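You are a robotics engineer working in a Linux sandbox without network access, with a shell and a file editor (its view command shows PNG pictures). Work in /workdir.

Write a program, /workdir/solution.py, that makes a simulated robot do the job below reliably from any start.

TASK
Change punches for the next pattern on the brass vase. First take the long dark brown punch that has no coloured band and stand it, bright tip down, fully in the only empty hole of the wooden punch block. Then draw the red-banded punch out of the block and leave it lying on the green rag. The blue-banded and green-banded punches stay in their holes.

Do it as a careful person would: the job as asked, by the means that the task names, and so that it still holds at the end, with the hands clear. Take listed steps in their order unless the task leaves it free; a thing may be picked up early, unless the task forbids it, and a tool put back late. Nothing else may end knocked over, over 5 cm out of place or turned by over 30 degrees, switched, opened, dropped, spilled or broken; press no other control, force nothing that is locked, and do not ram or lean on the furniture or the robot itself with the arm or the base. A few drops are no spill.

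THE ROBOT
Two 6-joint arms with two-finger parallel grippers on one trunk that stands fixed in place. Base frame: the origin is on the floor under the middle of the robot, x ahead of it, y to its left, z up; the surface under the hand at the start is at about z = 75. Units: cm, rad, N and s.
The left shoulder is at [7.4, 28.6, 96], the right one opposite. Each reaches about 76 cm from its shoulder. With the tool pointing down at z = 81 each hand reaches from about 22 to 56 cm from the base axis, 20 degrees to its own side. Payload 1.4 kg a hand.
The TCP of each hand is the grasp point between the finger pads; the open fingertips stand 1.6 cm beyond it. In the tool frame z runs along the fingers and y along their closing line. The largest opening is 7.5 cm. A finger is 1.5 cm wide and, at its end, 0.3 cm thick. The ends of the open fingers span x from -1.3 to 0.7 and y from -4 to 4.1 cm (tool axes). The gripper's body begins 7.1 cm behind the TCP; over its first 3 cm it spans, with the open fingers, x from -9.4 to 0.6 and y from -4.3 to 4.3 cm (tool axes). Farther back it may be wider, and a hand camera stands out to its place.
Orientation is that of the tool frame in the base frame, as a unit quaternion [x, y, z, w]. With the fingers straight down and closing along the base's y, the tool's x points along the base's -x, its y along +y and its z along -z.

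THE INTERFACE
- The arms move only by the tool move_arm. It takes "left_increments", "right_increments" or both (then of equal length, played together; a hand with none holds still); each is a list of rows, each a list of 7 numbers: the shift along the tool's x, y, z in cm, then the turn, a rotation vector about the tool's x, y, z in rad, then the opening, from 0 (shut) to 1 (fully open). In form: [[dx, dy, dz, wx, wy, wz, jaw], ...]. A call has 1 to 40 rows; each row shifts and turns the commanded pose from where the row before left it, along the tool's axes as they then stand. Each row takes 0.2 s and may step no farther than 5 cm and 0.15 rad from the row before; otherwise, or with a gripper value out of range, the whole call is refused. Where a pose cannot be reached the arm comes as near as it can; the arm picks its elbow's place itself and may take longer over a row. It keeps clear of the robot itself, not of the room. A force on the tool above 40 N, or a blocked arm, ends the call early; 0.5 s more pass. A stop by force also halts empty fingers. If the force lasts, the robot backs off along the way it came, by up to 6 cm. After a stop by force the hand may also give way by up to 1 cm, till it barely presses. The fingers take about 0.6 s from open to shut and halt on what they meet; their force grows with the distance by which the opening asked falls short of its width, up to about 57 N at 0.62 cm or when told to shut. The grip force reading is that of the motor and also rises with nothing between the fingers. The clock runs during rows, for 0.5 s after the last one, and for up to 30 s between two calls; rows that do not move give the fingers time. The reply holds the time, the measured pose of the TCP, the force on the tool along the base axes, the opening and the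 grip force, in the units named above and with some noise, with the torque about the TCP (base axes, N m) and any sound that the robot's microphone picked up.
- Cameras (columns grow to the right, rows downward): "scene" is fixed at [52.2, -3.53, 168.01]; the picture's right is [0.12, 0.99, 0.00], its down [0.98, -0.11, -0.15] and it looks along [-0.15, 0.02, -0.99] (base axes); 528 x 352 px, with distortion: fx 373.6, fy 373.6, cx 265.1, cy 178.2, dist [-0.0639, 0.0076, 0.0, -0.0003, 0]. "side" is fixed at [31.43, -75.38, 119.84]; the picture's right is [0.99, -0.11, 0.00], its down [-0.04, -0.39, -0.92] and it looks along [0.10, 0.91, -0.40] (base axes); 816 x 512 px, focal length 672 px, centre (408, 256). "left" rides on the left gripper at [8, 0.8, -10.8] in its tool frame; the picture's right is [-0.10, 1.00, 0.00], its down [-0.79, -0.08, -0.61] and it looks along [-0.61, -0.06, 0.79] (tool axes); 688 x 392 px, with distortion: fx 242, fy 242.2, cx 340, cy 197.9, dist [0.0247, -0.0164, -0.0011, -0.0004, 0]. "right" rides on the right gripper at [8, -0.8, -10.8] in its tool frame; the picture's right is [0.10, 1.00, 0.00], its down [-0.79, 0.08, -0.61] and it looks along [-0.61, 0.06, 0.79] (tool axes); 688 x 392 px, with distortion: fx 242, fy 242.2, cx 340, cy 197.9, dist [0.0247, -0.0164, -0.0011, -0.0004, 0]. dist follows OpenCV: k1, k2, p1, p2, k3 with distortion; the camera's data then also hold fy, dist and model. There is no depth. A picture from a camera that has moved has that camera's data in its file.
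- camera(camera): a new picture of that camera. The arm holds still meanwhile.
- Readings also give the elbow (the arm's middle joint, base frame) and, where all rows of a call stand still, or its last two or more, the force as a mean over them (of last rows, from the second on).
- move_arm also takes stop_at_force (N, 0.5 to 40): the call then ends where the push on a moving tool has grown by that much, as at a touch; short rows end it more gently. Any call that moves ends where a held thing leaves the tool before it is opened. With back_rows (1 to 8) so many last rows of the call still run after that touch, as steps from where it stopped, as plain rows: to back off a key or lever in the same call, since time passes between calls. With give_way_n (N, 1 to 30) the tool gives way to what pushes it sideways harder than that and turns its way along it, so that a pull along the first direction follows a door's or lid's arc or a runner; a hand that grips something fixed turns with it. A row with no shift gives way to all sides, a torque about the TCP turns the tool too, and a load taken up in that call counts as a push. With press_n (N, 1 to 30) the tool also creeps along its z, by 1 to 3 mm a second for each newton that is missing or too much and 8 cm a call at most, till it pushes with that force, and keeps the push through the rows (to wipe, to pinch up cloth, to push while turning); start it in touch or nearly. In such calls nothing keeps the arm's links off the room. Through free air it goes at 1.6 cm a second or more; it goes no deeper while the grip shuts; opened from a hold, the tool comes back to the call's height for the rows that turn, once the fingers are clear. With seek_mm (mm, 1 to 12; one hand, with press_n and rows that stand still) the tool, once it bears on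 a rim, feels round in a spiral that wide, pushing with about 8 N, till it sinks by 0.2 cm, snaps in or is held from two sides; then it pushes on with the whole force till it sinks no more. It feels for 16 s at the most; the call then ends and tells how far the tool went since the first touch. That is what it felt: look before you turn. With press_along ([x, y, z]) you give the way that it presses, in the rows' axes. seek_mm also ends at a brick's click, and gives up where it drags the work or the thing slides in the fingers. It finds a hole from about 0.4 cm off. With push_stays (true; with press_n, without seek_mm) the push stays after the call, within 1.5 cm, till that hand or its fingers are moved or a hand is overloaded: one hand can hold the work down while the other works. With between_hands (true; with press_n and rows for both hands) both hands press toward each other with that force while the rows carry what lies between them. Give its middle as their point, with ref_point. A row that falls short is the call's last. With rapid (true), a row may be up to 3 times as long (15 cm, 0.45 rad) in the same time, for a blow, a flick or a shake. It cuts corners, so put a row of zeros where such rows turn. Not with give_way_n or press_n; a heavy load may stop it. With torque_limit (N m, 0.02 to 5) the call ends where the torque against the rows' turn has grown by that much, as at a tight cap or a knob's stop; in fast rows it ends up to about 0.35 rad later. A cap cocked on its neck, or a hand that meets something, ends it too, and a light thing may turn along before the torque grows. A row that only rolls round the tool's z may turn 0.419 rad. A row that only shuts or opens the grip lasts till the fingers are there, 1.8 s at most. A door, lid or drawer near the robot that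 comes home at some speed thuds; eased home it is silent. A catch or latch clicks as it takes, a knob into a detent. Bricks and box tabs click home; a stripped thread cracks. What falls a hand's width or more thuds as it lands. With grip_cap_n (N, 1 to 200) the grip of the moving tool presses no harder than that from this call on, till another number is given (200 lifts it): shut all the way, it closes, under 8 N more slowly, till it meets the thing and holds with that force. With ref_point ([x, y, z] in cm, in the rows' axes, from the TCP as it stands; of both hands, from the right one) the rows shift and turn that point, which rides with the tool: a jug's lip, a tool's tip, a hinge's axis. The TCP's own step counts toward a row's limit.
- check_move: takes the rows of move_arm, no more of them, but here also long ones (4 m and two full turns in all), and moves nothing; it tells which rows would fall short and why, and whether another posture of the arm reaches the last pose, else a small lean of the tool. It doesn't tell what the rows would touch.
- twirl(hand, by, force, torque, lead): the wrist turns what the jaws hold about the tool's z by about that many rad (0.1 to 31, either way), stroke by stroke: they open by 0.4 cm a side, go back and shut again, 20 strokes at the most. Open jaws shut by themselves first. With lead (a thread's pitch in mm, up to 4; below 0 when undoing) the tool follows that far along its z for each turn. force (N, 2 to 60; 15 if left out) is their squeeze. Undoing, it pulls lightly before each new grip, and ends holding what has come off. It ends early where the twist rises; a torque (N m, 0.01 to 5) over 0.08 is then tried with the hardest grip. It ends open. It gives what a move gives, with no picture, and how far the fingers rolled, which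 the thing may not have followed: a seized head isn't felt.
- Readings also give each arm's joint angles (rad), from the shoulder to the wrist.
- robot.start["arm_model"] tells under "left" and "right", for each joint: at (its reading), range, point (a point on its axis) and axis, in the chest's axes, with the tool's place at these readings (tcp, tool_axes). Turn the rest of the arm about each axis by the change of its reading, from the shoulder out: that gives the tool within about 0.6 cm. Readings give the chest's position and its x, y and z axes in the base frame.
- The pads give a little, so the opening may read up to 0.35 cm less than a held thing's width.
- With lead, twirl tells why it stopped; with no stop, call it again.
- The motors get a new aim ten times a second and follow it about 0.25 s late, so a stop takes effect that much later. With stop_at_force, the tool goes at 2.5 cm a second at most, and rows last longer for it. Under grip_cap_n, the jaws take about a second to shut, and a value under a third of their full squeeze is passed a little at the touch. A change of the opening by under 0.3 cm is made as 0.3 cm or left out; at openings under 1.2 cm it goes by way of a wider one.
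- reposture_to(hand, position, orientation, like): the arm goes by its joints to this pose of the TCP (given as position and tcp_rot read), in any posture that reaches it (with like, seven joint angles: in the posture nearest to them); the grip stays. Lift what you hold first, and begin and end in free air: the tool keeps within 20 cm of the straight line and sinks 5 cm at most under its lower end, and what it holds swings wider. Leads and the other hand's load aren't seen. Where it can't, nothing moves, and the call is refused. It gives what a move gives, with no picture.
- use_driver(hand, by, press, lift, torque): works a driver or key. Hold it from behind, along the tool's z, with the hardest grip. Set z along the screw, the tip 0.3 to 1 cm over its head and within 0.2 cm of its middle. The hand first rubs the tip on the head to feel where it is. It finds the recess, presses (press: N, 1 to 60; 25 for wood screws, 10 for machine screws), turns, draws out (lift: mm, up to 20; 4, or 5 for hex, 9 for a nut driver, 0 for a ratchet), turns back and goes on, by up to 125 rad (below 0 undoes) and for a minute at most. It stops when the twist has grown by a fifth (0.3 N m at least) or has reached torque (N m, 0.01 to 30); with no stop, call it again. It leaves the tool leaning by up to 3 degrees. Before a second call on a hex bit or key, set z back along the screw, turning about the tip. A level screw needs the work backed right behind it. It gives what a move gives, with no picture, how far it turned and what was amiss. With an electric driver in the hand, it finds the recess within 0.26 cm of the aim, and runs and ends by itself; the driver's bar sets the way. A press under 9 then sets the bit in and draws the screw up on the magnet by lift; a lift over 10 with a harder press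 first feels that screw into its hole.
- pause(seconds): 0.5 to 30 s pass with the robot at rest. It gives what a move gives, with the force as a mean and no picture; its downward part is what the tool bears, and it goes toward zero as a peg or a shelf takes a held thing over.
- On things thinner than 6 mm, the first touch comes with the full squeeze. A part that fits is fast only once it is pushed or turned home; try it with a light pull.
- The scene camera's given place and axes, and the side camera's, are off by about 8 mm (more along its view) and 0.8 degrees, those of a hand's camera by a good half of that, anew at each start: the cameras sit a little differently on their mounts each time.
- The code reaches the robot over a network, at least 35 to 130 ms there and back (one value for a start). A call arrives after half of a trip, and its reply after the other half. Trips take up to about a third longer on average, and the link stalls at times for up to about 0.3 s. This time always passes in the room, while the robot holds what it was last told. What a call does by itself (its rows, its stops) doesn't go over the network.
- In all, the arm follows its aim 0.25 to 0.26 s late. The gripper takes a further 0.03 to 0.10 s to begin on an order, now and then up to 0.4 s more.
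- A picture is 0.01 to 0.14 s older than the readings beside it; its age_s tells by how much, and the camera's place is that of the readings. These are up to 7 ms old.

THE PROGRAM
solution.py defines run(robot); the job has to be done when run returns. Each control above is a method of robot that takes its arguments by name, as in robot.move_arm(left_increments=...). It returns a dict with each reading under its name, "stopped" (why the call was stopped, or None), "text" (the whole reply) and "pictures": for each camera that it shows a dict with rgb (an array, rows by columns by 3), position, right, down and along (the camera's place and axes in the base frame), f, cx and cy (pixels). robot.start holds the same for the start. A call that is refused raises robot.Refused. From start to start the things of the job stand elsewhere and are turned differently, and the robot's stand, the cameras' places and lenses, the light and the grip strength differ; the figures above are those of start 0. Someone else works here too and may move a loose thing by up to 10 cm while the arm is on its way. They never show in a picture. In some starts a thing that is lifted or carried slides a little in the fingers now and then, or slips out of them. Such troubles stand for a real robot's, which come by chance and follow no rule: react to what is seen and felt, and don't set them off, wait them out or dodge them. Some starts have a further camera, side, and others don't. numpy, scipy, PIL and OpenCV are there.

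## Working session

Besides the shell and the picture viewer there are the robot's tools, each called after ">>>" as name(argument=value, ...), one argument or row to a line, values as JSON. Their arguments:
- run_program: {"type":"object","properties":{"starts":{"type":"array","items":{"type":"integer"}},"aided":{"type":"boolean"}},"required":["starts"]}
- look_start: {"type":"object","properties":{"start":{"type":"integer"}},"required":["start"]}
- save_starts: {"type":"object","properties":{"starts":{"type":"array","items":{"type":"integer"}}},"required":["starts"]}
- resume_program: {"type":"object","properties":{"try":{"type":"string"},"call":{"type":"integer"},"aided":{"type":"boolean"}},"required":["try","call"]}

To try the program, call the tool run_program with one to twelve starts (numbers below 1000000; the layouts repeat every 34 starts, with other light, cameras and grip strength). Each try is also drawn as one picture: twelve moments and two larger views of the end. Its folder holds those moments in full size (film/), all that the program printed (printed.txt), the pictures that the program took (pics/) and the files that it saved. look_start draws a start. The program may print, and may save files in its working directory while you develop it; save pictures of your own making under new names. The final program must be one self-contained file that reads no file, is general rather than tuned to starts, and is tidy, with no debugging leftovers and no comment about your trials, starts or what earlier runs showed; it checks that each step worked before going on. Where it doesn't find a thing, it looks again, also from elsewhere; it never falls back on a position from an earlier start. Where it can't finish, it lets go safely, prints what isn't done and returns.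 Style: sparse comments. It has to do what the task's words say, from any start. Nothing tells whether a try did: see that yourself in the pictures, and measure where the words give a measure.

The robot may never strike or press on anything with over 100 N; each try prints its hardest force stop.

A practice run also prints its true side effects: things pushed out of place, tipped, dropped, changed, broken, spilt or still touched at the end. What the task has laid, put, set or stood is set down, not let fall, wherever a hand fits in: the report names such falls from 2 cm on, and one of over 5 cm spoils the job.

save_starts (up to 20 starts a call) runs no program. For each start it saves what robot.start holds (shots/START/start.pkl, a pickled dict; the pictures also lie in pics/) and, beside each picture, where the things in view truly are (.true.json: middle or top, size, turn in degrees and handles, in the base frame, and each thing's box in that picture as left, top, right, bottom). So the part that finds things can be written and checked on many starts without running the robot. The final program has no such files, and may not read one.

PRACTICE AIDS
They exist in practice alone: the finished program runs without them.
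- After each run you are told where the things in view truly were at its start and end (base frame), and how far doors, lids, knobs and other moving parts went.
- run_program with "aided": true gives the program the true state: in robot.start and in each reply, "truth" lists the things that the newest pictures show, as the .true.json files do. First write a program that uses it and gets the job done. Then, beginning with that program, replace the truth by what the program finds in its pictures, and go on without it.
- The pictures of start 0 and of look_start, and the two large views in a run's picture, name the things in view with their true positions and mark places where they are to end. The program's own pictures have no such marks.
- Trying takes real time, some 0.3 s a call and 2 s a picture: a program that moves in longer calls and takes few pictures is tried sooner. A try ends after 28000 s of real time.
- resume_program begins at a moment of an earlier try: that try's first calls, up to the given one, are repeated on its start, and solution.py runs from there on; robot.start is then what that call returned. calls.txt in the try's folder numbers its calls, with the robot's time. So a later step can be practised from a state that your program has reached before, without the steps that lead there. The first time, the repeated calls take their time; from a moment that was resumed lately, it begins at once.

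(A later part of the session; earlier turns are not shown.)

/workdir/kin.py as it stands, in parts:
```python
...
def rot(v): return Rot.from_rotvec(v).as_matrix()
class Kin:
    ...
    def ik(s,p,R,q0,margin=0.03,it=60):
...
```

View /workdir/m0.png

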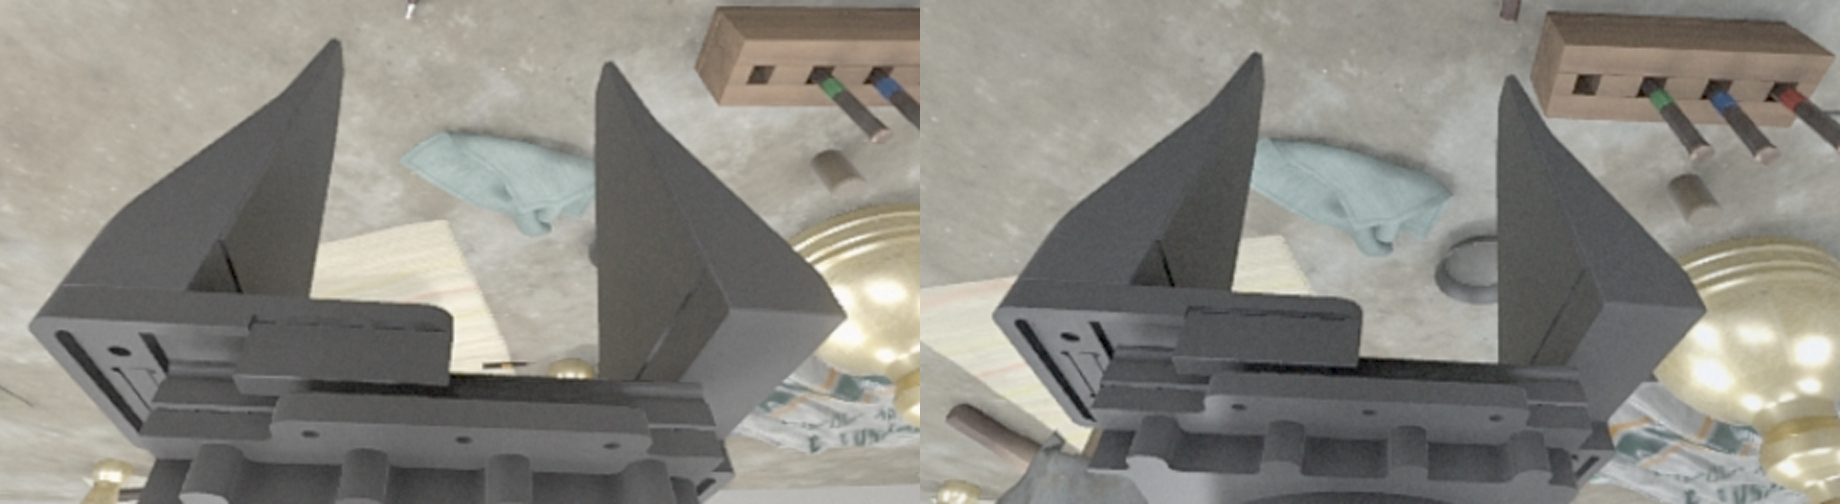

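```bash
cd /workdir; cat > solution.py <<'E'
import numpy as np, pickle, time
from scipy.spatial.transform import Rotation as Rot
np.set_printoptions(precision=2,suppress=True,linewidth=200)
def tool(az,dep):
    az,dep=np.radians([az,dep]); h=np.array([np.cos(az),np.sin(az),0]); u=np.array([0,0,1.])
    z=h*np.cos(dep)-u*np.sin(dep); y=np.cross(u,h); x=np.cross(y,z)
    return np.c_[x,y,z]
def run(robot):
    st=robot.start
    C={s:[np.array(st[s+'_position']),Rot.from_quat(st[s+'_tcp_rot']).as_matrix()] for s in ('left','right')}
    def show(r,s,tag):
        p=np.array(r[s+'_position']); R=Rot.from_quat(r[s+'_tcp_rot']).as_matrix()
        print(tag,'t',r['t'],p,'err',p-C[s][0],np.degrees(Rot.from_matrix(R@C[s][1].T).as_rotvec()),'F',r[s+'_force'],r[s+'_grip_width'],r['stopped'],list(r.get('pictures',{})))
    def go(s,p,R=None,jaw=1,step=2.5,tag='',**k):
        p0,R0=C[s]; R=R0 if R is None else R; p=np.array(p,float)
        w=Rot.from_matrix(R0.T@R).as_rotvec()
        n=int(max(1,np.ceil(np.linalg.norm(p-p0)/step),np.ceil(np.linalg.norm(w)/.12)))
        rows=[]
        for i in range(n):
            Ri=R0@Rot.from_rotvec(w*i/n).as_matrix()
            rows.append([*(Ri.T@(p-p0)/n),*(w/n),jaw])
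        rows=[[float(x) for x in r] for r in rows]
        r=robot.move_arm(**{s+'_increments':rows},**k); C[s]=[p,R]
        show(r,s,tag); return r
    r=go('left',[25,42,100],tool(0,90),tag='park')
    print(r['text'])
    for i in range(3): go('right',C['right'][0],tag='zero')
    go('right',[35,-15,90],tool(0,90),tag='mv')
    for i in range(2): go('right',C['right'][0],tag='zero')
    for d in [[.1,0,0]]*4+[[-.1,0,0]]*4+[[0,.2,0]]*3+[[0,-.2,0]]*3+[[0,0,.2]]*4+[[0,0,-.2]]*4:
        go('right',C['right'][0]+d,tag=str(d))
    r=robot.pause(seconds=2); show(r,'right','pause')
    go('right',[40,-5,95],tool(45,25),tag='mv')
    go('right',C['right'][0],tag='zero')
    for d in [[.2,0,0]]*3+[[-.2,0,0]]*3+[[0,.2,0]]*3+[[0,-.2,0]]*3+[[0,0,.2]]*3+[[0,0,-.2]]*3:
        go('right',C['right'][0]+d,tag=str(d))
    t=time.time(); r=robot.camera(camera='right'); print(time.time()-t, r['text'], list(r))
    for j in [.6,.3,.15,0]:
        go('right',C['right'][0],jaw=j,tag='jaw'); r=robot.camera(camera='right'); show(r,'right','cam')
    r=robot.camera(camera='scene')
    r=robot.camera(camera='side')
    r=robot.check_move(right_increments=[[0,0,60,0,0,0,1]]); print(r)
E
```

```text
(no output)
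```

>>> run_program(
  starts=[0],
  aided=true,
)

```text
start 0: the program crashed; ended at 49 s after 53 calls; force stops 0; side effects: none; picture: runs/002_start0/film.png
truly, at the start (base frame, cm): dark chasing punch middle [38.5, -20.0, 75.6], turned -128.0 degrees; fourth punch block hole top [45.0, 0.2, 76.2], turned -90.0 degrees; red-banded punch middle [44.6, 13.3, 81.9], turned 45.0 degrees; green rag middle [61.6, -15.9, 76.0], its own corners [[67.9, -8.8, 75.2], [70.2, -13.6, 75.9], [59.0, -28.7, 75.4], [64.6, -16.1, 77.3]], 52% lying open; blue-banded punch middle [45.0, 8.9, 81.9], turned 88.0 degrees; green-banded punch middle [45.0, 4.7, 81.9], turned 147.0 degrees; wooden punch block middle [45.0, 7.0, 77.7], turned -90.0 degrees; brown felt dauber middle [59.0, 15.0, 77.1], turned -90.0 degrees; wooden-handled scriber middle [49.6, 28.2, 75.6], turned -87.0 degrees
truly, at the end (base frame, cm): dark chasing punch middle [38.5, -20.0, 75.6], turned -128.0 degrees; fourth punch block hole top [45.0, 0.2, 76.2], turned -90.0 degrees; red-banded punch middle [44.6, 13.3, 81.9], turned 45.0 degrees; green rag middle [61.6, -15.9, 76.0], its own corners [[67.9, -8.8, 75.2], [70.2, -13.6, 75.9], [59.0, -28.7, 75.4], [64.6, -16.1, 77.3]], 52% lying open; green-banded punch middle [45.0, 4.7, 81.9], turned 147.0 degrees; blue-banded punch middle [45.0, 8.9, 81.9], turned 88.0 degrees; wooden punch block middle [45.0, 7.0, 77.7], turned -90.0 degrees; brown felt dauber middle [59.0, 15.0, 77.1], turned -90.0 degrees; plain brass bowl middle [45.0, 57.0, 78.0], turned -90.0 degrees; wooden-handled scriber middle [49.6, 28.2, 75.6], turned -87.0 degrees; dark steel dish middle [71.2, -2.4, 76.1], turned -90.0 degrees
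 [-0.2   0.53 -0.4 ] F [-1.4, -1.2, 0.6] 7.5 None []
[-0.2, 0, 0] t 37.6 [40.25 -5.   94.91] err [ 0.05  0.   -0.09] [-0.2   0.53 -0.4 ] F [1.4, 0.4, -0.7] 7.5 None []
[-0.2, 0, 0] t 38.4 [40.18 -4.97 94.92] err [ 0.18  0.03 -0.08] [-0.2   0.53 -0.4 ] F [3.2, 1.4, 0.1] 7.5 None []
[0, 0.2, 0] t 39.2 [40.05 -4.82 94.95] err [ 0.05 -0.02 -0.05] [-0.24  0.45 -0.27] F [1.2, -0.5, -0.5] 7.5 None []
[0, 0.2, 0] t 40.0 [39.97 -4.69 94.93] err [-0.03 -0.09 -0.07] [-0.26  0.43 -0.04] F [0.4, -0.9, 0.1] 7.5 None []
[0, 0.2, 0] t 40.8 [39.91 -4.5  94.98] err [-0.09 -0.1  -0.02] [-0.26  0.26  0.07] F [-0.3, -0.3, 0.4] 7.5 None []
[0, -0.2, 0] t 41.6 [39.96 -4.61 94.97] err [-0.04 -0.01 -0.03] [-0.29  0.25 -0.08] F [0.4, 0.3, -0.7] 7.5 None []
[0, -0.2, 0] t 42.4 [40.07 -4.73 94.99] err [ 0.07  0.07 -0.01] [-0.23  0.28 -0.17] F [1.4, 2.0, 0.8] 7.5 None []
[0, -0.2, 0] t 43.2 [40.12 -4.94 94.94] err [ 0.12  0.06 -0.06] [-0.23  0.34 -0.44] F [2.5, 2.9, -0.6] 7.5 None []
[0, 0, 0.2] t 44.0 [40.13 -4.99 95.13] err [ 0.13  0.01 -0.07] [-0.13  0.11 -0.45] F [2.5, 2.7, 0.0] 7.5 None []
[0, 0, 0.2] t 44.8 [40.05 -4.97 95.03] err [ 0.05  0.03 -0.37] [-0.23  0.34 -0.44] F [0.9, -0.2, -1.3] 7.5 None []
[0, 0, 0.2] t 45.6 [39.98 -5.05 95.09] err [-0.02 -0.05 -0.51] [-0.29  0.49 -0.46] F [-0.7, 0.5, -2.0] 7.5 None []
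[0, 0, -0.2] t 46.5 [39.98 -5.04 95.07] err [-0.02 -0.04 -0.33] [-0.29  0.49 -0.46] F [0.0, 0.7, 1.9] 7.5 None []
[0, 0, -0.2] t 47.3 [39.99 -5.04 95.09] err [-0.01 -0.04 -0.11] [-0.39  0.55 -0.34] F [0.3, 1.0, -0.1] 7.5 None []
[0, 0, -0.2] t 48.1 [40.04 -5.   95.21] err [0.04 0.   0.21] [-0.05  0.14 -0.4 ] F [1.0, 0.2, 1.0] 7.5 None []
1.4727442264556885 taken ['stopped', 'text', 'taken', 'truth', 'pictures']
jaw t 49.2 [40.02 -4.98 95.21] err [0.02 0.02 0.21] [-0.11  0.22 -0.14] F [-1.5, 1.0, 0.3] 4.5 None []
Traceback (most recent call last):
  File "solution.py", line 39, in run
    go('right',C['right'][0],jaw=j,tag='jaw'); r=robot.camera(camera='right'); show(r,'right','cam')
                                                                               ~~~~^^^^^^^^^^^^^^^^^
  File "solution.py", line 12, in show
    p=np.array(r[s+'_position']); R=Rot.from_quat(r[s+'_tcp_rot']).as_matrix()
               ~^^^^^^^^^^^^^^^
KeyError: 'right_position'
```

```bash
cd /workdir; ls runs/002_start0 runs/002_start0/*/; cut -c1-150 runs/002_start0/printed.txt | head -56; head -5 runs/002_start0/calls.txt | cut -c1-200; cat runs/002_start0/pics/*right.json
```

```text
runs/002_start0:
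calls.txt
film
film.png
pics
printed.txt
solution.py

runs/002_start0/film/:
00_0s.png
01_5s.png
02_11s.png
03_11s.png
04_17s.png
05_22s.png
06_30s.png
07_35s.png
08_41s.png
09_41s.png
10_46s.png
11_49s.png

runs/002_start0/pics/:
000_left.json
000_left.png
000_right.json
000_right.png
000_scene.json
000_scene.png
000_side.json
000_side.png
059_right.json
059_right.png
061_right.json
061_right.png
park t 3.6 [24.64 42.05 99.84] err [-0.36  0.05 -0.16] [ 0.46 -0.11 -0.11] F [-4.3, -3.3, -3.5] 7.5 None []
t: 3.6
left_position: [24.64, 42.05, 99.84]
left_tcp_rot: [0.001, 1.0, 0.004, 0.001]
left_force: [-4.3, -3.3, -3.5]
left_ft_torque: [0.08, -0.05, 0.08]
left_grip_width: 7.5
left_grasp_force: 0.1
left_joint angles: [-0.476, -0.051, 0.0, 1.801, 1.386, 1.578, -0.478]
left_elbow: [6.59, 30.31, 122.4]
right_position: [29.34, -15.59, 99.85]
right_tcp_rot: [-0.002, 1.0, 0.004, -0.002]
right_force: [-0.6, -0.5, -0.5]
right_ft_torque: [0.01, -0.01, -0.03]
right_grip_width: 7.5
right_grasp_force: 0.1
right_joint angles: [0.475, 0.155, 0.0, 1.585, 1.401, 1.562, 0.471]
right_elbow: [11.41, -27.2, 122.11]
left joints allow a turn about the tool's z of: [1.571, -2.793]
chest position: [-0.01, -0.02, 96.01]
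chest axes: [[1.0, 0.0, 0.0], [0.0, 1.0, 0.0], [0.0, 0.0, 1.0]]
zero t 4.4 [ 29.34 -15.59  99.85] err [0.   0.01 0.  ] [0. 0. 0.] F [-0.3, -0.5, -0.3] 7.5 None []
zero t 5.2 [ 29.34 -15.59  99.85] err [0.   0.01 0.  ] [0. 0. 0.] F [-0.4, -0.6, -0.3] 7.5 None []
zero t 6.0 [ 29.34 -15.59  99.85] err [0.   0.01 0.  ] [0. 0. 0.] F [0.2, 0.4, 0.0] 7.5 None []
mv t 7.7 [ 35.09 -14.91  90.28] err [0.09 0.09 0.28] [ 0.57 -0.46  0.11] F [3.5, 1.1, 1.8] 7.5 None []
zero t 8.6 [ 35.09 -14.96  90.24] err [0.09 0.04 0.24] [ 0.57 -0.46  0.11] F [-1.0, 1.1, 0.5] 7.5 None []
zero t 9.4 [ 35.09 -14.96  90.24] err [0.09 0.04 0.24] [ 0.57 -0.46  0.11] F [0.1, 0.3, 1.1] 7.5 None []
[0.1, 0, 0] t 10.2 [ 35.08 -14.96  90.23] err [-0.02  0.04  0.23] [ 0.57 -0.46  0.11] F [-3.0, -1.3, -0.5] 7.5 None []
[0.1, 0, 0] t 11.0 [ 35.08 -15.    90.1 ] err [-0.12  0.    0.1 ] [ 0.34 -0.23  0.11] F [-6.7, -2.4, -1.8] 7.5 None []
[0.1, 0, 0] t 11.8 [ 35.07 -14.97  90.11] err [-0.23  0.03  0.11] [ 0.34 -0.23  0.11] F [-3.3, -2.7, -0.2] 7.5 None []
[0.1, 0, 0] t 12.6 [ 35.19 -14.95  90.08] err [-0.21  0.05  0.08] [ 0.34 -0.23  0.11] F [-4.1, -1.5, -1.0] 7.5 None []
[-0.1, 0, 0] t 13.4 [ 35.2  -14.94  90.08] err [-0.1   0.06  0.08] [ 0.34 -0.34  0.11] F [-1.9, -1.2, 0.4] 7.5 None []
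[-0.1, 0, 0] t 14.2 [ 35.19 -14.91  90.08] err [-0.01  0.09  0.08] [ 0.34 -0.34  0.11] F [0.2, 0.9, 1.0] 7.5 None []
[-0.1, 0, 0] t 15.0 [ 35.18 -14.9   90.08] err [0.08 0.1  0.08] [ 0.34 -0.34  0.11] F [-0.5, -0.3, -0.1] 7.5 None []
[-0.1, 0, 0] t 15.8 [ 35.03 -14.9   89.97] err [ 0.03  0.1  -0.03] [0.34 0.   0.23] F [4.1, 1.6, 1.0] 7.5 None []
[0, 0.2, 0] t 16.6 [ 34.96 -14.81  89.99] err [-0.04 -0.01 -0.01] [0.34 0.11 0.23] F [0.5, -0.2, -1.1] 7.5 None []
[0, 0.2, 0] t 17.5 [ 34.88 -14.62  89.97] err [-0.12 -0.02 -0.03] [0.34 0.   0.23] F [2.9, 1.5, -0.3] 7.5 None []
[0, 0.2, 0] t 18.3 [ 34.85 -14.46  89.99] err [-0.15 -0.06 -0.01] [0.34 0.   0.23] F [-3.4, -2.5, -1.0] 7.5 None []
[0, -0.2, 0] t 19.1 [ 34.85 -14.55  90.01] err [-0.15  0.05  0.01] [0.34 0.   0.11] F [-0.6, -0.9, 0.0] 7.5 None []
[0, -0.2, 0] t 19.9 [ 34.91 -14.63  89.99] err [-0.09  0.17 -0.01] [0.23 0.   0.  ] F [-0.1, 0.2, 0.3] 7.5 None []
[0, -0.2, 0] t 20.7 [ 34.99 -14.77  89.99] err [-0.01  0.23 -0.01] [0.23 0.   0.  ] F [-1.4, 1.2, 0.8] 7.5 None []
[0, 0, 0.2] t 21.5 [ 34.98 -14.78  90.  ] err [-0.02  0.22 -0.2 ] [0.23 0.   0.  ] F [-0.2, 0.4, -0.5] 7.5 None []
[0, 0, 0.2] t 22.3 [ 34.81 -14.82  90.05] err [-0.19  0.18 -0.35] [0.11 0.34 0.  ] F [-0.2, 1.6, -1.5] 7.5 None []
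[0, 0, 0.2] t 23.1 [ 34.69 -14.88  90.08] err [-0.31  0.12 -0.52] [0.   0.69 0.  ] F [-1.1, -0.1, -2.6] 7.5 None []
[0, 0, 0.2] t 23.9 [ 34.63 -14.88  90.24] err [-0.37  0.12 -0.56] [-0.11  0.69 -0.  ] F [-0.4, -0.1, -1.9] 7.5 None []
[0, 0, -0.2] t 24.7 [ 34.68 -14.91  90.22] err [-0.32  0.09 -0.38] [0.   0.69 0.  ] F [-2.5, -0.7, -1.6] 7.5 None []
[0, 0, -0.2] t 25.5 [ 34.77 -14.86  90.21] err [-0.23  0.14 -0.19] [0.11 0.46 0.  ] F [-0.8, 0.2, -0.2] 7.5 None []
[0, 0, -0.2] t 26.3 [ 34.96 -14.81  90.18] err [-0.04  0.19 -0.02] [0.34 0.   0.  ] F [1.3, 0.8, 0.8] 7.5 None []
[0, 0, -0.2] t 27.1 [ 35.04 -14.76  90.12] err [0.04 0.24 0.12] [ 0.34 -0.11  0.  ] F [1.4, 1.4, 1.0] 7.5 None []
pause t 29.7 [ 35.03 -14.77  90.12] err [0.03 0.23 0.12] [ 0.34 -0.11  0.  ] F [1.8, 1.5, 0.1] 7.5 None []
mv t 32.7 [40.05 -4.95 95.23] err [0.05 0.05 0.23] [-0.04  0.21 -0.67] F [2.0, 1.5, -0.1] 7.5 None []
zero t 33.5 [40.04 -4.98 95.19] err [0.04 0.02 0.19] [-0.1   0.25 -0.85] F [3.0, 0.8, 1.0] 7.5 None []
[0.2, 0, 0] t 34.4 [40.12 -5.02 95.16] err [-0.08 -0.02  0.16] [-0.04  0.21 -0.67] F [-2.8, -1.6, 1.1] 7.5 None []
[0.2, 0, 0] t 35.1 [40.12 -4.99 94.92] err [-0.28  0.01 -0.08] [-0.2   0.59 -0.67] F [-1.9, -0.9, 0.1] 7.5 None []
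[0.2, 0, 0] t 35.9 [40.29 -5.1  94.88] err [-0.31 -0.1  -0.12] [-0.24  0.51 -0.54] F [-3.7, -0.8, -0.5] 7.5 None []
[-0.2, 0, 0] t 36.8 [40.25 -5.05 94.88] err [-0.15 -0.05 -0.12] [-0.2   0.53 -0.4 ] F [-1.4, -1.2, 0.6] 7.5 None []
1 3.6 s move_arm
2 4.4 s move_arm
3 5.2 s move_arm
4 6.0 s move_arm
5 7.7 s move_arm
{"position": [21.39, -16.49, 110.68], "right": [-0.1006, 0.9949, 0.0082], "down": [0.7894, 0.0748, 0.6094], "along": [0.6056, 0.0678, -0.7929], "f": 242.0, "cx": 340.0, "cy": 197.9, "fy": 242.2, "dist": [0.0247, -0.0164, -0.0011, -0.0004, 0], "model": "radial", "age_s": 0.099}{"position": [31.21, -14.8, 92.6], "right": [-0.7276, 0.6804, -0.0869], "down": [-0.209, -0.0991, 0.9729], "along": [0.6534, 0.7261, 0.2143], "f": 242.0, "cx": 340.0, "cy": 197.9, "fy": 242.2, "dist": [0.0247, -0.0164, -0.0011, -0.0004, 0], "model": "radial", "age_s": 0.097}{"position": [31.21, -14.81, 92.6], "right": [-0.7306, 0.6775, -0.0854], "down": [-0.2076, -0.1012, 0.9729], "along": [0.6505, 0.7286, 0.2145], "f": 242.0, "cx": 340.0, "cy": 197.9, "fy": 242.2, "dist": [0.0247, -0.0164, -0.0011, -0.0004, 0], "model": "radial", "age_s": 0.079}
```

```bash
cd /workdir; python3 - <<'E'
from kin import *
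np.set_printoptions(precision=2,suppress=True,linewidth=200)
d=pickle.load(open('shots/0/start.pkl','rb'))
K=Kin(d,'right')
def best(p,R,K=K):
    b=(None,9e9)
    for q0 in [K.at,[.6,.8,1.6,0,1.57,0],[.4,.6,1.6,1,.6,1.5],[.4,.6,1.6,1,.6,-1.5],[.4,.6,1.6,1,2.5,1.5],[.4,.6,1.6,1,2.5,-1.5]]:
        r=K.ik(np.array(p,float),R,q0)
        if r[1]<b[1]: b=r
        if r[1]<.05: break
    return b
def mg(r): 
    return round(float(min((r[0]-K.lim[:,0]).min(),(K.lim[:,1]-r[0]).min())),2) if r[1]<.1 else '-'
F=np.diag([-1,-1,1.])
print('insert A')
for p in [(50,5.2,86),(40,-4.8,86),(40,-4.8,93),(50,5.2,93)]:
  for dep in [15,25,35]:
    print(p,dep,[ (az,mg(best(p,tool(az,dep)@F))) for az in [60,75,90,105,120,135]], best(p,tool(105,dep)@F)[0])
print('insert B')
for p in [(50,5.2,86),(40,-4.8,86),(40,-4.8,93),(50,5.2,93)]:
  for dep in [15,25]:
    print(p,dep,[ (az,mg(best(p,tool(az,dep)))) for az in [30,45,60,75,90,105,120]], best(p,tool(75,dep))[0])
print('pick B (tip az list)')
for p in [(28,-15,76.6),(39,-1,76.6),(38,-22,76.6),(45,-12,76.6),(50,-8,76.6),(46,-26,76.6)]:
  for lean in [15,25]:
    print(p,lean,[az for az in range(0,360,15) if best(p,tool(az+180,90+lean))[1]<.1])
print('lay red B: tip az, roll about the punch')
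for c in [(56.6,-15.9),(61.6,-15.9),(66.6,-10.9),(66.6,-15.9)]:
  for lean in [10,20]:
    out=[]
    for az in [-120,-105,-90,-75,-60,60,75,90,105,120]:
        t=np.array([np.cos(np.radians(az)),np.sin(np.radians(az)),0]); p=np.r_[c,78]-3.5*t
        for roll in range(0,60,5):
            R=rot(t*np.radians(roll)*(1 if az<0 else -1))@tool(az+180,90+lean)
            if R[0,2]<-0.01 and roll>20: R=rot(-t*np.radians(roll)*(1 if az<0 else -1))@tool(az+180,90+lean)
            Rs=[rot(s*t*np.radians(roll))@tool(az+180,90+lean) for s in (1,-1)]
            R=max(Rs,key=lambda R:R[0,2])
            if best(p,R)[1]<.1: out.append((az,roll)); break
    print(c,lean,out)
E
```

```text
insert A
(50, 5.2, 86) 15 [(60, '-'), (75, '-'), (90, '-'), (105, 0.1), (120, '-'), (135, '-')] [0.37 1.23 1.06 0.47 0.28 1.96]
(50, 5.2, 86) 25 [(60, '-'), (75, '-'), (90, '-'), (105, 0.23), (120, '-'), (135, '-')] [0.37 1.21 0.97 0.73 0.45 1.83]
(50, 5.2, 86) 35 [(60, '-'), (75, '-'), (90, '-'), (105, 0.27), (120, '-'), (135, '-')] [0.39 1.18 0.9  0.88 0.62 1.79]
(40, -4.8, 86) 15 [(60, '-'), (75, '-'), (90, '-'), (105, 0.23), (120, '-'), (135, '-')] [0.22 0.93 1.69 0.67 0.27 1.41]
(40, -4.8, 86) 25 [(60, '-'), (75, '-'), (90, '-'), (105, 0.4), (120, 0.19), (135, '-')] [0.23 0.84 1.73 0.65 0.44 1.49]
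(40, -4.8, 86) 35 [(60, '-'), (75, '-'), (90, 0.05), (105, 0.51), (120, 0.34), (135, '-')] [0.25 0.75 1.75 0.67 0.61 1.54]
(40, -4.8, 93) 15 [(60, '-'), (75, '-'), (90, '-'), (105, 0.23), (120, '-'), (135, '-')] [0.22 0.76 1.68 0.86 0.27 1.41]
(40, -4.8, 93) 25 [(60, '-'), (75, '-'), (90, '-'), (105, 0.4), (120, '-'), (135, '-')] [0.23 0.67 1.69 0.85 0.44 1.49]
(40, -4.8, 93) 35 [(60, '-'), (75, '-'), (90, 0.05), (105, 0.51), (120, 0.15), (135, '-')] [0.25 0.61 1.67 0.88 0.61 1.54]
(50, 5.2, 93) 15 [(60, '-'), (75, '-'), (90, '-'), (105, 0.1), (120, '-'), (135, '-')] [0.37 1.09 1.06 0.62 0.28 1.96]
(50, 5.2, 93) 25 [(60, '-'), (75, '-'), (90, '-'), (105, 0.23), (120, '-'), (135, '-')] [0.37 1.1  0.91 0.91 0.45 1.83]
(50, 5.2, 93) 35 [(60, '-'), (75, '-'), (90, '-'), (105, 0.27), (120, '-'), (135, '-')] [0.39 1.1  0.77 1.09 0.62 1.79]
insert B
(50, 5.2, 86) 15 [(30, 0.66), (45, 0.65), (60, 0.73), (75, 0.74), (90, 0.47), (105, 0.27), (120, '-')] [ 0.48  0.77  1.82 -0.64  0.78 -0.28]
(50, 5.2, 86) 25 [(30, 1.01), (45, 1.0), (60, 1.08), (75, 0.83), (90, 0.59), (105, 0.44), (120, '-')] [ 0.51  0.73  1.69 -0.26  0.86 -0.41]
(40, -4.8, 86) 15 [(30, 0.32), (45, 0.33), (60, 0.43), (75, 0.61), (90, 0.36), (105, 0.23), (120, '-')] [ 0.34  0.44  2.44 -0.87  0.65 -0.36]
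(40, -4.8, 86) 25 [(30, 0.51), (45, 0.51), (60, 0.58), (75, 0.72), (90, 0.51), (105, 0.41), (120, 0.05)] [ 0.39  0.35  2.34 -0.45  0.76 -0.51]
(40, -4.8, 93) 15 [(30, 0.46), (45, 0.47), (60, 0.54), (75, 0.62), (90, 0.36), (105, 0.23), (120, '-')] [ 0.34  0.19  2.38 -0.55  0.65 -0.36]
(40, -4.8, 93) 25 [(30, 0.61), (45, 0.62), (60, 0.69), (75, 0.73), (90, 0.51), (105, 0.41), (120, '-')] [ 0.39  0.15  2.23 -0.15  0.76 -0.51]
(50, 5.2, 93) 15 [(30, 0.89), (45, 0.89), (60, 0.95), (75, 0.74), (90, 0.47), (105, 0.27), (120, '-')] [ 0.48  0.6   1.77 -0.42  0.78 -0.28]
(50, 5.2, 93) 25 [(30, 1.24), (45, 1.23), (60, 1.1), (75, 0.83), (90, 0.59), (105, 0.44), (120, '-')] [ 0.51  0.6   1.6  -0.04  0.86 -0.41]
pick B (tip az list)
(28, -15, 76.6) 15 [90, 105, 120, 135, 150, 165, 180, 195, 210, 225, 240, 255, 270, 285, 300, 315, 330, 345]
(28, -15, 76.6) 25 [90, 105, 120, 135, 150, 165, 180, 195, 210, 225, 240, 255, 270, 285, 300, 315, 330, 345]
(39, -1, 76.6) 15 [105, 120, 135, 150, 165, 180, 255, 270, 285, 300, 315, 330, 345]
(39, -1, 76.6) 25 [105, 120, 135, 150, 285, 300, 315, 330, 345]
(38, -22, 76.6) 15 [75, 90, 105, 120, 135, 150, 165, 180, 195, 210, 225, 240, 255, 270, 285, 300, 315]
(38, -22, 76.6) 25 [75, 90, 105, 120, 135, 150, 165, 180, 195, 210, 225, 240, 255, 270, 285, 300, 315]
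(45, -12, 76.6) 15 [90, 105, 120, 135, 150, 165, 180, 225, 240, 255, 270, 285, 300, 315, 330]
(45, -12, 76.6) 25 [90, 105, 120, 135, 150, 270, 285, 300, 315, 330]
(50, -8, 76.6) 15 [90, 105, 120, 135, 285, 300, 315, 330]
(50, -8, 76.6) 25 [90, 105, 120, 300, 315, 330]
(46, -26, 76.6) 15 [60, 75, 90, 105, 120, 135, 150, 165, 180, 195, 210, 225, 240, 255, 270, 285, 300]
(46, -26, 76.6) 25 [60, 75, 90, 105, 120, 135, 150, 225, 240, 255, 270, 285, 300]
lay red B: tip az, roll about the punch
(56.6, -15.9) 10 [(-120, 40), (-105, 25), (-90, 10), (-75, 5), (-60, 0), (75, 0), (90, 0), (105, 5), (120, 10)]
(56.6, -15.9) 20 [(-105, 35), (-90, 20), (-75, 5), (-60, 0), (60, 55), (75, 0), (90, 0), (105, 5), (120, 20)]
(61.6, -15.9) 10 [(-105, 40), (-90, 25), (-75, 15), (-60, 5), (75, 0), (90, 10), (105, 15), (120, 25)]
(61.6, -15.9) 20 [(-105, 55), (-90, 30), (-75, 20), (-60, 5), (60, 50), (75, 0), (90, 10), (105, 20), (120, 35)]
(66.6, -10.9) 10 [(-90, 45), (-75, 35), (-60, 25), (75, 15), (90, 20), (105, 30), (120, 40)]
(66.6, -10.9) 20 [(-75, 40), (-60, 25), (60, 55), (75, 10), (90, 20), (105, 35), (120, 50)]
(66.6, -15.9) 10 [(-105, 55), (-90, 40), (-75, 25), (-60, 20), (60, 55), (75, 15), (90, 20), (105, 30), (120, 40)]
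(66.6, -15.9) 20 [(-90, 45), (-75, 30), (-60, 20), (60, 50), (75, 10), (90, 20), (105, 35), (120, 55)]
```

```bash
cd /workdir; cat > proto.py <<'E'
import numpy as np, pickle, time
from scipy.spatial.transform import Rotation as Rot
np.set_printoptions(precision=2,suppress=True,linewidth=200)
UP=np.array([0,0,1.])
def rot(v): return Rot.from_rotvec(v).as_matrix()
def rotvec(R): return Rot.from_matrix(R).as_rotvec()
def heading(az): return np.array([np.cos(np.radians(az)),np.sin(np.radians(az)),0])
def tool(az,dep):
    h=heading(az); dep=np.radians(dep)
    z=h*np.cos(dep)-UP*np.sin(dep); y=np.cross(UP,h)
    return np.c_[np.cross(y,z),y,z]
LOG=[]
class Arm:
    def __init__(s, robot, side):
        start=robot.start; s.robot=robot; s.side=side
        m=start['arm_model'][side]; k=[i for i,r in enumerate(m['range']) if r[1]>r[0]]
        A=np.array(start['chest axes']).T; o=np.array(start['chest position'])
        s.k=k; s.at=np.array(m['at'])[k]; s.lim=np.array(m['range'])[k]
        s.pt=np.array(m['point'])[k]@A.T+o; s.ax=np.array(m['axis'])[k]@A.T
        s.ax/=np.linalg.norm(s.ax,axis=1)[:,None]
        s.p0=A@np.array(m['tcp'])+o; s.R0=Rot.from_matrix(A@np.array(m['tool_axes']).T).as_matrix()
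        s.read(start); s.cmd=(s.p,s.R); s.jaw=1.
    def read(s,r):
        s.r=r; s.p=np.array(r[s.side+'_position']); s.R=Rot.from_quat(r[s.side+'_tcp_rot']).as_matrix()
        s.q=np.array(r[s.side+'_joint angles'])[s.k]; s.width=r[s.side+'_grip_width']; s.F=np.array(r[s.side+'_force'])
    def fk(s,q,full=False):
        R=np.eye(3); t=np.zeros(3); P=[];Ax=[]
        Rs=rot(s.ax*(q-s.at)[:,None])
        for i in range(6):
            P.append(R@s.pt[i]+t); Ax.append(R@s.ax[i])
            t=t+R@(s.pt[i]-Rs[i]@s.pt[i]); R=R@Rs[i]
        p=R@s.p0+t
        if full: return p,R@s.R0,np.array(P),np.array(Ax)
        return p,R@s.R0
    def ik1(s,p,R,q0,margin=0.05,it=60):
        q=np.array(q0,float)
        for _ in range(it):
            pp,RR,P,Ax=s.fk(q,True)
            e=np.r_[p-pp,20*rotvec(R@RR.T)]
            if np.linalg.norm(e)<0.01: break
            J=np.r_[np.cross(Ax,pp-P).T,20*Ax.T]
            dq=np.linalg.solve(J.T@J+0.5*np.eye(6),J.T@e)
            dq*=min(1,0.4/np.abs(dq).max())
            q=np.clip(q+dq,s.lim[:,0]+margin,s.lim[:,1]-margin)
        return q,np.linalg.norm(e)
    def ik(s,p,R):
        for q0 in [s.q,[.5,.6,1.6,.8,1.57,0],[.5,.6,1.6,1,1.57,1.5],[.5,.6,1.6,1,1.57,-1.5]]:
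            q,e=s.ik1(np.array(p,float),R,q0)
            if e<.1: return q
        print('NO IK',p,e); return None
    def follow(s,poses,tag='',**k):
        rows=[]; p0,R0=s.cmd
        for p,R in poses:
            rows.append([float(x) for x in (*(R0.T@(p-p0)),*rotvec(R0.T@R),s.jaw)]); p0,R0=p,R
        for i in range(0,len(rows),40):
            r=s.robot.move_arm(**{s.side+'_increments':rows[i:i+40]},**k); s.read(r)
            if r['stopped']: break
        s.cmd=(p0,R0)
        print(s.side[0],tag,'t',r['t'],s.p,'err',s.p-p0,np.degrees(rotvec(s.R@R0.T)),'F',s.F,'w',s.width,r[s.side+'_grasp_force'],r['stopped'])
        if r['stopped']: s.cmd=(s.p,s.R); print('   ',[l for l in r['text'].split('\n') if not l.startswith(('left_','right_','chest'))])
        return r
    def line(s,p,R=None,step=2.,turn=.1,**k):
        p0,R0=s.cmd; R=R0 if R is None else R; p=np.array(p,float); w=rotvec(R0.T@R)
        n=int(max(1,np.ceil(np.linalg.norm(p-p0)/step),np.ceil(np.linalg.norm(w)/turn)))
        return s.follow([(p0+(p-p0)*i/n,R0@rot(w*i/n)) for i in range(1,n+1)],**k)
    def swing(s,p,R,**k):
        q1=s.ik(p,R); q0=s.ik1(*s.cmd,s.q,0)[0]
        n=2
        while True:
            P=[s.cmd]+[s.fk(q0+(q1-q0)*i/n) for i in range(1,n+1)]
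            if all(np.linalg.norm(a[0]-b[0])<3 and np.linalg.norm(rotvec(a[1].T@b[1]))<.12 for a,b in zip(P,P[1:])): break
            n+=2
        return s.follow(P[1:],**k)
    def settle(s,p,R,n=3,tol=.12):
        for _ in range(n):
            e=p-s.p
            if np.linalg.norm(e)<tol: break
            s.line(s.cmd[0]+.8*e,tag='settle')
    def grip(s,jaw,**k):
        s.jaw=jaw; return s.follow([s.cmd]*3,tag='grip',**k)
def run(robot):
    L,A=Arm(robot,'left'),Arm(robot,'right')
    T={t['name']:t for t in robot.start['truth']}
    def pic(c,tag):
        r=robot.camera(camera=c)
        for t in r.get('truth',[]): T[t['name']]=t
        LOG.append(dict(tag=tag,cam=c,pic=r['pictures'][c],truth=dict(T),arms={a.side:dict(p=a.p,R=a.R,q=a.q,w=a.width) for a in (L,A)}))
        print('   pic',len(LOG)-1,c,tag,{k[:4]:(T[k]['centre'],T[k]['yaw'],T[k]['tilt']) for k in ('dark chasing punch','red-banded punch') if k in T})
    def observe(H,az,tag,el=35,dist=27):
        R=tool(az,el+20); cam=H-dist*(heading(az)*np.cos(np.radians(el))-UP*np.sin(np.radians(el)))
        L.swing(cam-R@[8,.8,-10.8],R,tag='obs'); pic('left',tag)
    try:
        L.swing([22,42,102],tool(20,90),tag='park'); A.swing([22,-45,102],tool(-20,90),tag='park')
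        pic('scene','scene')
        d=T['dark chasing punch']; az=d['yaw']; t=heading(az); c=np.array(d['centre'])
        H=np.array(T['fourth punch block hole']['top']); H[2]=80.5
        lean=15; R=tool(az+180,90+lean); g=c-2.75*t; G=np.array([-.5,0,1.2])
        p=g-R@G
        A.swing(p+10*UP,R,tag='above'); pic('right','above10')
        for j in (.6,.3,0):
            A.grip(j); pic('right','jaw')
        A.grip(.55)
        A.line(p+3.5*UP,tag='near'); A.settle(p+3.5*UP,R); pic('right','above3')
        A.line(p-1.5*UP,step=.3,stop_at_force=6,tag='touch'); pic('right','touch'); pic('side','touch')
        A.line(A.cmd[0]+.1*UP,tag='back')
        A.grip(0); pic('right','gripped'); pic('side','gripped')
        tip=A.R.T@(c+6.25*t-A.p); print('tip in hand',tip)
        A.line(A.cmd[0]+6*UP,step=1,tag='lift'); pic('right','lifted')
        R=tool(65,lean); 
        A.line(A.cmd[0]+10*UP,tag='up')
        A.swing(H+[-3,-7,3]-R@tip,R,tag='upright')
        A.line(H+2*UP-R@tip,tag='hover'); A.settle(H+2*UP-R@tip,R); pic('right','hover'); pic('side','hover'); pic('scene','hover')
        L.grip(0)
        observe(H,-65,'hover'); observe(H,-35,'hover'); observe(H,-5,'hover')
        for _ in range(2):
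            d=T['dark chasing punch']; e=H[:2]-np.array(d['centre'])[:2]; print('true err',e)
            goal=A.p+np.r_[e,0]; A.line(A.cmd[0]+np.r_[e,0],tag='fix'); A.settle(goal,R); pic('left','hover2')
        A.line(A.cmd[0]-3.5*UP,step=.3,stop_at_force=6,tag='enter'); pic('left','enter')
        A.line(A.cmd[0]-4*UP,step=.3,stop_at_force=6,tag='seat'); pic('left','seat'); pic('side','seat')
        A.grip(.4); pic('left','released')
        A.line(A.cmd[0]-6*R[:,2],tag='away'); pic('left','away'); pic('right','away')
        L.swing([22,42,102],tool(20,90),tag='park')
        d=T['red-banded punch']; c=np.array(d['centre']); g=c+3.3*UP+[-.3,0,0]
        R=tool(15,lean); G=np.array([-.3,0,.5]); p=g-R@G
        A.line(A.cmd[0]+8*UP,tag='up'); A.swing(p-8*R[:,2]+5*UP,R,tag='red'); pic('right','red far')
        A.line(p-5*R[:,2],tag='pre'); A.settle(p-5*R[:,2],R); pic('right','red pre'); pic('side','red pre')
        A.line(p,step=.5,stop_at_force=10,tag='at'); pic('right','red at')
        A.grip(0); pic('right','red gripped'); pic('side','red gripped')
        mid=A.R.T@(c-A.p)
        A.line(A.cmd[0]+7*UP,step=.7,tag='draw'); pic('right','red drawn'); 
        A.line(A.cmd[0]+6*UP,tag='up')
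        rag=np.array(T['green rag']['centre']); az=80; t=heading(az)
        R=rot(-t*np.radians(15))@tool(az+180,90+lean)
        A.swing(rag+14*UP-R@mid,R,tag='over rag'); A.line(rag+6*UP-R@mid,tag='down'); pic('right','over rag'); pic('scene','over rag'); pic('side','over rag')
        for _ in range(8):
            r=A.line(A.cmd[0]-1*UP,step=.3,stop_at_force=4,tag='lay')
            if r['stopped']: break
        pic('right','laid'); pic('side','laid')
        A.grip(.3); pic('right','let go'); A.line(A.cmd[0]+8*UP-4*heading(10),tag='up'); pic('right','end')
        A.swing([22,-45,102],tool(-20,90),tag='park'); pic('scene','end'); pic('side','end')
    finally:
        pickle.dump(LOG,open('log.pkl','wb'))
E
cp proto.py solution.py
```

```text
(no output)
```

>>> run_program(
  starts=[14],
  aided=true,
)

```text
start 14: the program crashed; ended at 92 s after 80 calls; force stops 0; side effects: dot punch is still touched; picture: runs/003_start14/film.png
truly, at the start (base frame, cm): dark chasing punch middle [48.1, -18.0, 75.6], turned 114.0 degrees; fourth punch block hole top [50.0, 5.2, 76.2], turned -90.0 degrees; red-banded punch middle [49.6, 18.3, 81.9], turned 45.0 degrees; green rag middle [66.6, -10.9, 76.0], its own corners [[72.9, -3.8, 75.2], [75.2, -8.6, 75.9], [64.0, -23.7, 75.4], [69.6, -11.1, 77.3]], 52% lying open; green-banded punch middle [50.0, 9.7, 81.9], turned 147.0 degrees; blue-banded punch middle [50.0, 13.9, 81.9], turned 88.0 degrees; wooden punch block middle [50.0, 12.0, 77.7], turned -90.0 degrees; brown felt dauber middle [64.0, 20.0, 77.1], turned -90.0 degrees; wooden-handled scriber middle [54.6, 33.2, 75.6], turned -87.0 degrees
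truly, at the end (base frame, cm): dark chasing punch middle [48.1, -18.0, 75.6], turned 114.0 degrees; fourth punch block hole top [49.9, 5.0, 76.2], turned -89.0 degrees; red-banded punch middle [49.5, 18.2, 92.0], turned -5.0 degrees; green rag middle [66.6, -10.9, 76.0], its own corners [[72.9, -3.8, 75.2], [75.2, -8.6, 75.9], [64.0, -23.7, 75.4], [69.6, -11.1, 77.3]], 52% lying open; blue-banded punch middle [49.8, 13.6, 81.9], turned 88.0 degrees; green-banded punch middle [49.3, 10.0, 81.8], turned -30.0 degrees; wooden punch block middle [49.8, 11.8, 77.7], turned -89.0 degrees; brown felt dauber middle [64.0, 20.0, 77.1], turned -90.0 degrees; wooden-handled scriber middle [54.6, 33.2, 75.6], turned -87.0 degrees; dark steel dish middle [76.2, 2.6, 76.1], turned -90.0 degrees; large brass vase foot middle [82.4, 32.2, 84.8], turned -70.0 degrees; plain brass bowl middle [50.0, 62.0, 78.0], turned -90.0 degrees
one
r up t 78.0 [47.51  3.87 96.91] err [-0.3  -0.03 -1.12] [-0.87  1.14 -0.52] F [-0.3  0.2 -3.5] w 3.0 0.0 None
r red t 80.2 [41.31 15.93 92.34] err [ 0.02 -0.22  0.23] [-0.29  0.11 -0.3 ] F [-3.4 -8.1  2. ] w 3.0 0.1 None
   pic 25 right red far {'dark': ([48.1, -18.0, 75.6], 114.0, 0), 'red-': ([49.6, 18.3, 81.9], 45.0, 95)}
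r pre t 81.7 [43.79 16.64 86.44] err [-0.3  -0.26  0.11] [-0.44  0.35 -0.52] F [-3.7 -5.9  2.8] w 3.0 0.0 None
r settle t 82.4 [43.99 17.03 86.51] err [-0.35 -0.09  0.26] [-0.09  0.14 -0.57] F [-3.3 -4.6  1.6] w 3.0 0.1 None
r settle t 83.2 [44.08 16.95 86.43] err [-0.34 -0.07  0.32] [-0.11  0.3  -0.57] F [-3.1 -3.2  1.8] w 3.0 0.2 None
   pic 26 right red pre {'dark': ([48.1, -18.0, 75.6], 114.0, 0), 'red-': ([49.6, 18.3, 81.9], 45.0, 95)}
   pic 27 side red pre {'dark': ([48.1, -18.0, 75.6], 114.0, 0), 'red-': ([49.6, 18.3, 81.9], 45.0, 95)}
r at t 85.9 [48.51 18.24 85.55] err [-0.25  0.09  0.51] [ 0.36 -0.12 -0.54] F [-3.5 -5.8  1.8] w 3.0 0.0 None
   pic 28 right red at {'dark': ([48.1, -18.0, 75.6], 114.0, 0), 'red-': ([49.6, 18.3, 81.9], 45.0, 95)}
r grip t 87.5 [48.52 18.36 85.55] err [-0.24  0.21  0.51] [ 0.34 -0.13 -0.13] F [-0.8 -1.3  1.3] w 1.18 55.8 None
   pic 29 right red gripped {'dark': ([48.1, -18.0, 75.6], 114.0, 0), 'red-': ([49.6, 18.4, 81.9], 24.0, 92)}
   pic 30 side red gripped {'dark': ([48.1, -18.0, 75.6], 114.0, 0), 'red-': ([49.6, 18.4, 81.9], 24.0, 92)}
r draw t 90.2 [48.34 18.   89.71] err [-0.42 -0.15 -2.33] [-2.23  1.77  0.43] F [-1.   0.  -3.1] w 1.18 55.9 None
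   pic 31 right red drawn {'dark': ([48.1, -18.0, 75.6], 114.0, 0), 'red-': ([49.2, 17.9, 85.9], -3.0, 90)}
r up t 91.5 [48.47 18.31 95.76] err [-0.29  0.16 -2.28] [-2.25  1.77  0.27] F [-2.9 -6.2 -3.2] w 1.18 56.2 None
NO IK [ 66.04 -14.51  91.07] 47.71122987030425
Traceback (most recent call last):
  File "solution.py", line 134, in run
    A.swing(rag+14*UP-R@mid,R,tag='over rag'); A.line(rag+6*UP-R@mid,tag='down'); pic('right','over rag'); pic('scene','over rag'); pic('side','over rag')
    ~~~~~~~^^^^^^^^^^^^^^^^^^^^^^^^^^^^^^^^^^
  File "solution.py", line 70, in swing
    P=[s.cmd]+[s.fk(q0+(q1-q0)*i/n) for i in range(1,n+1)]
                        ~~^~~
TypeError: unsupported operand type(s) for -: 'NoneType' and 'float'
```

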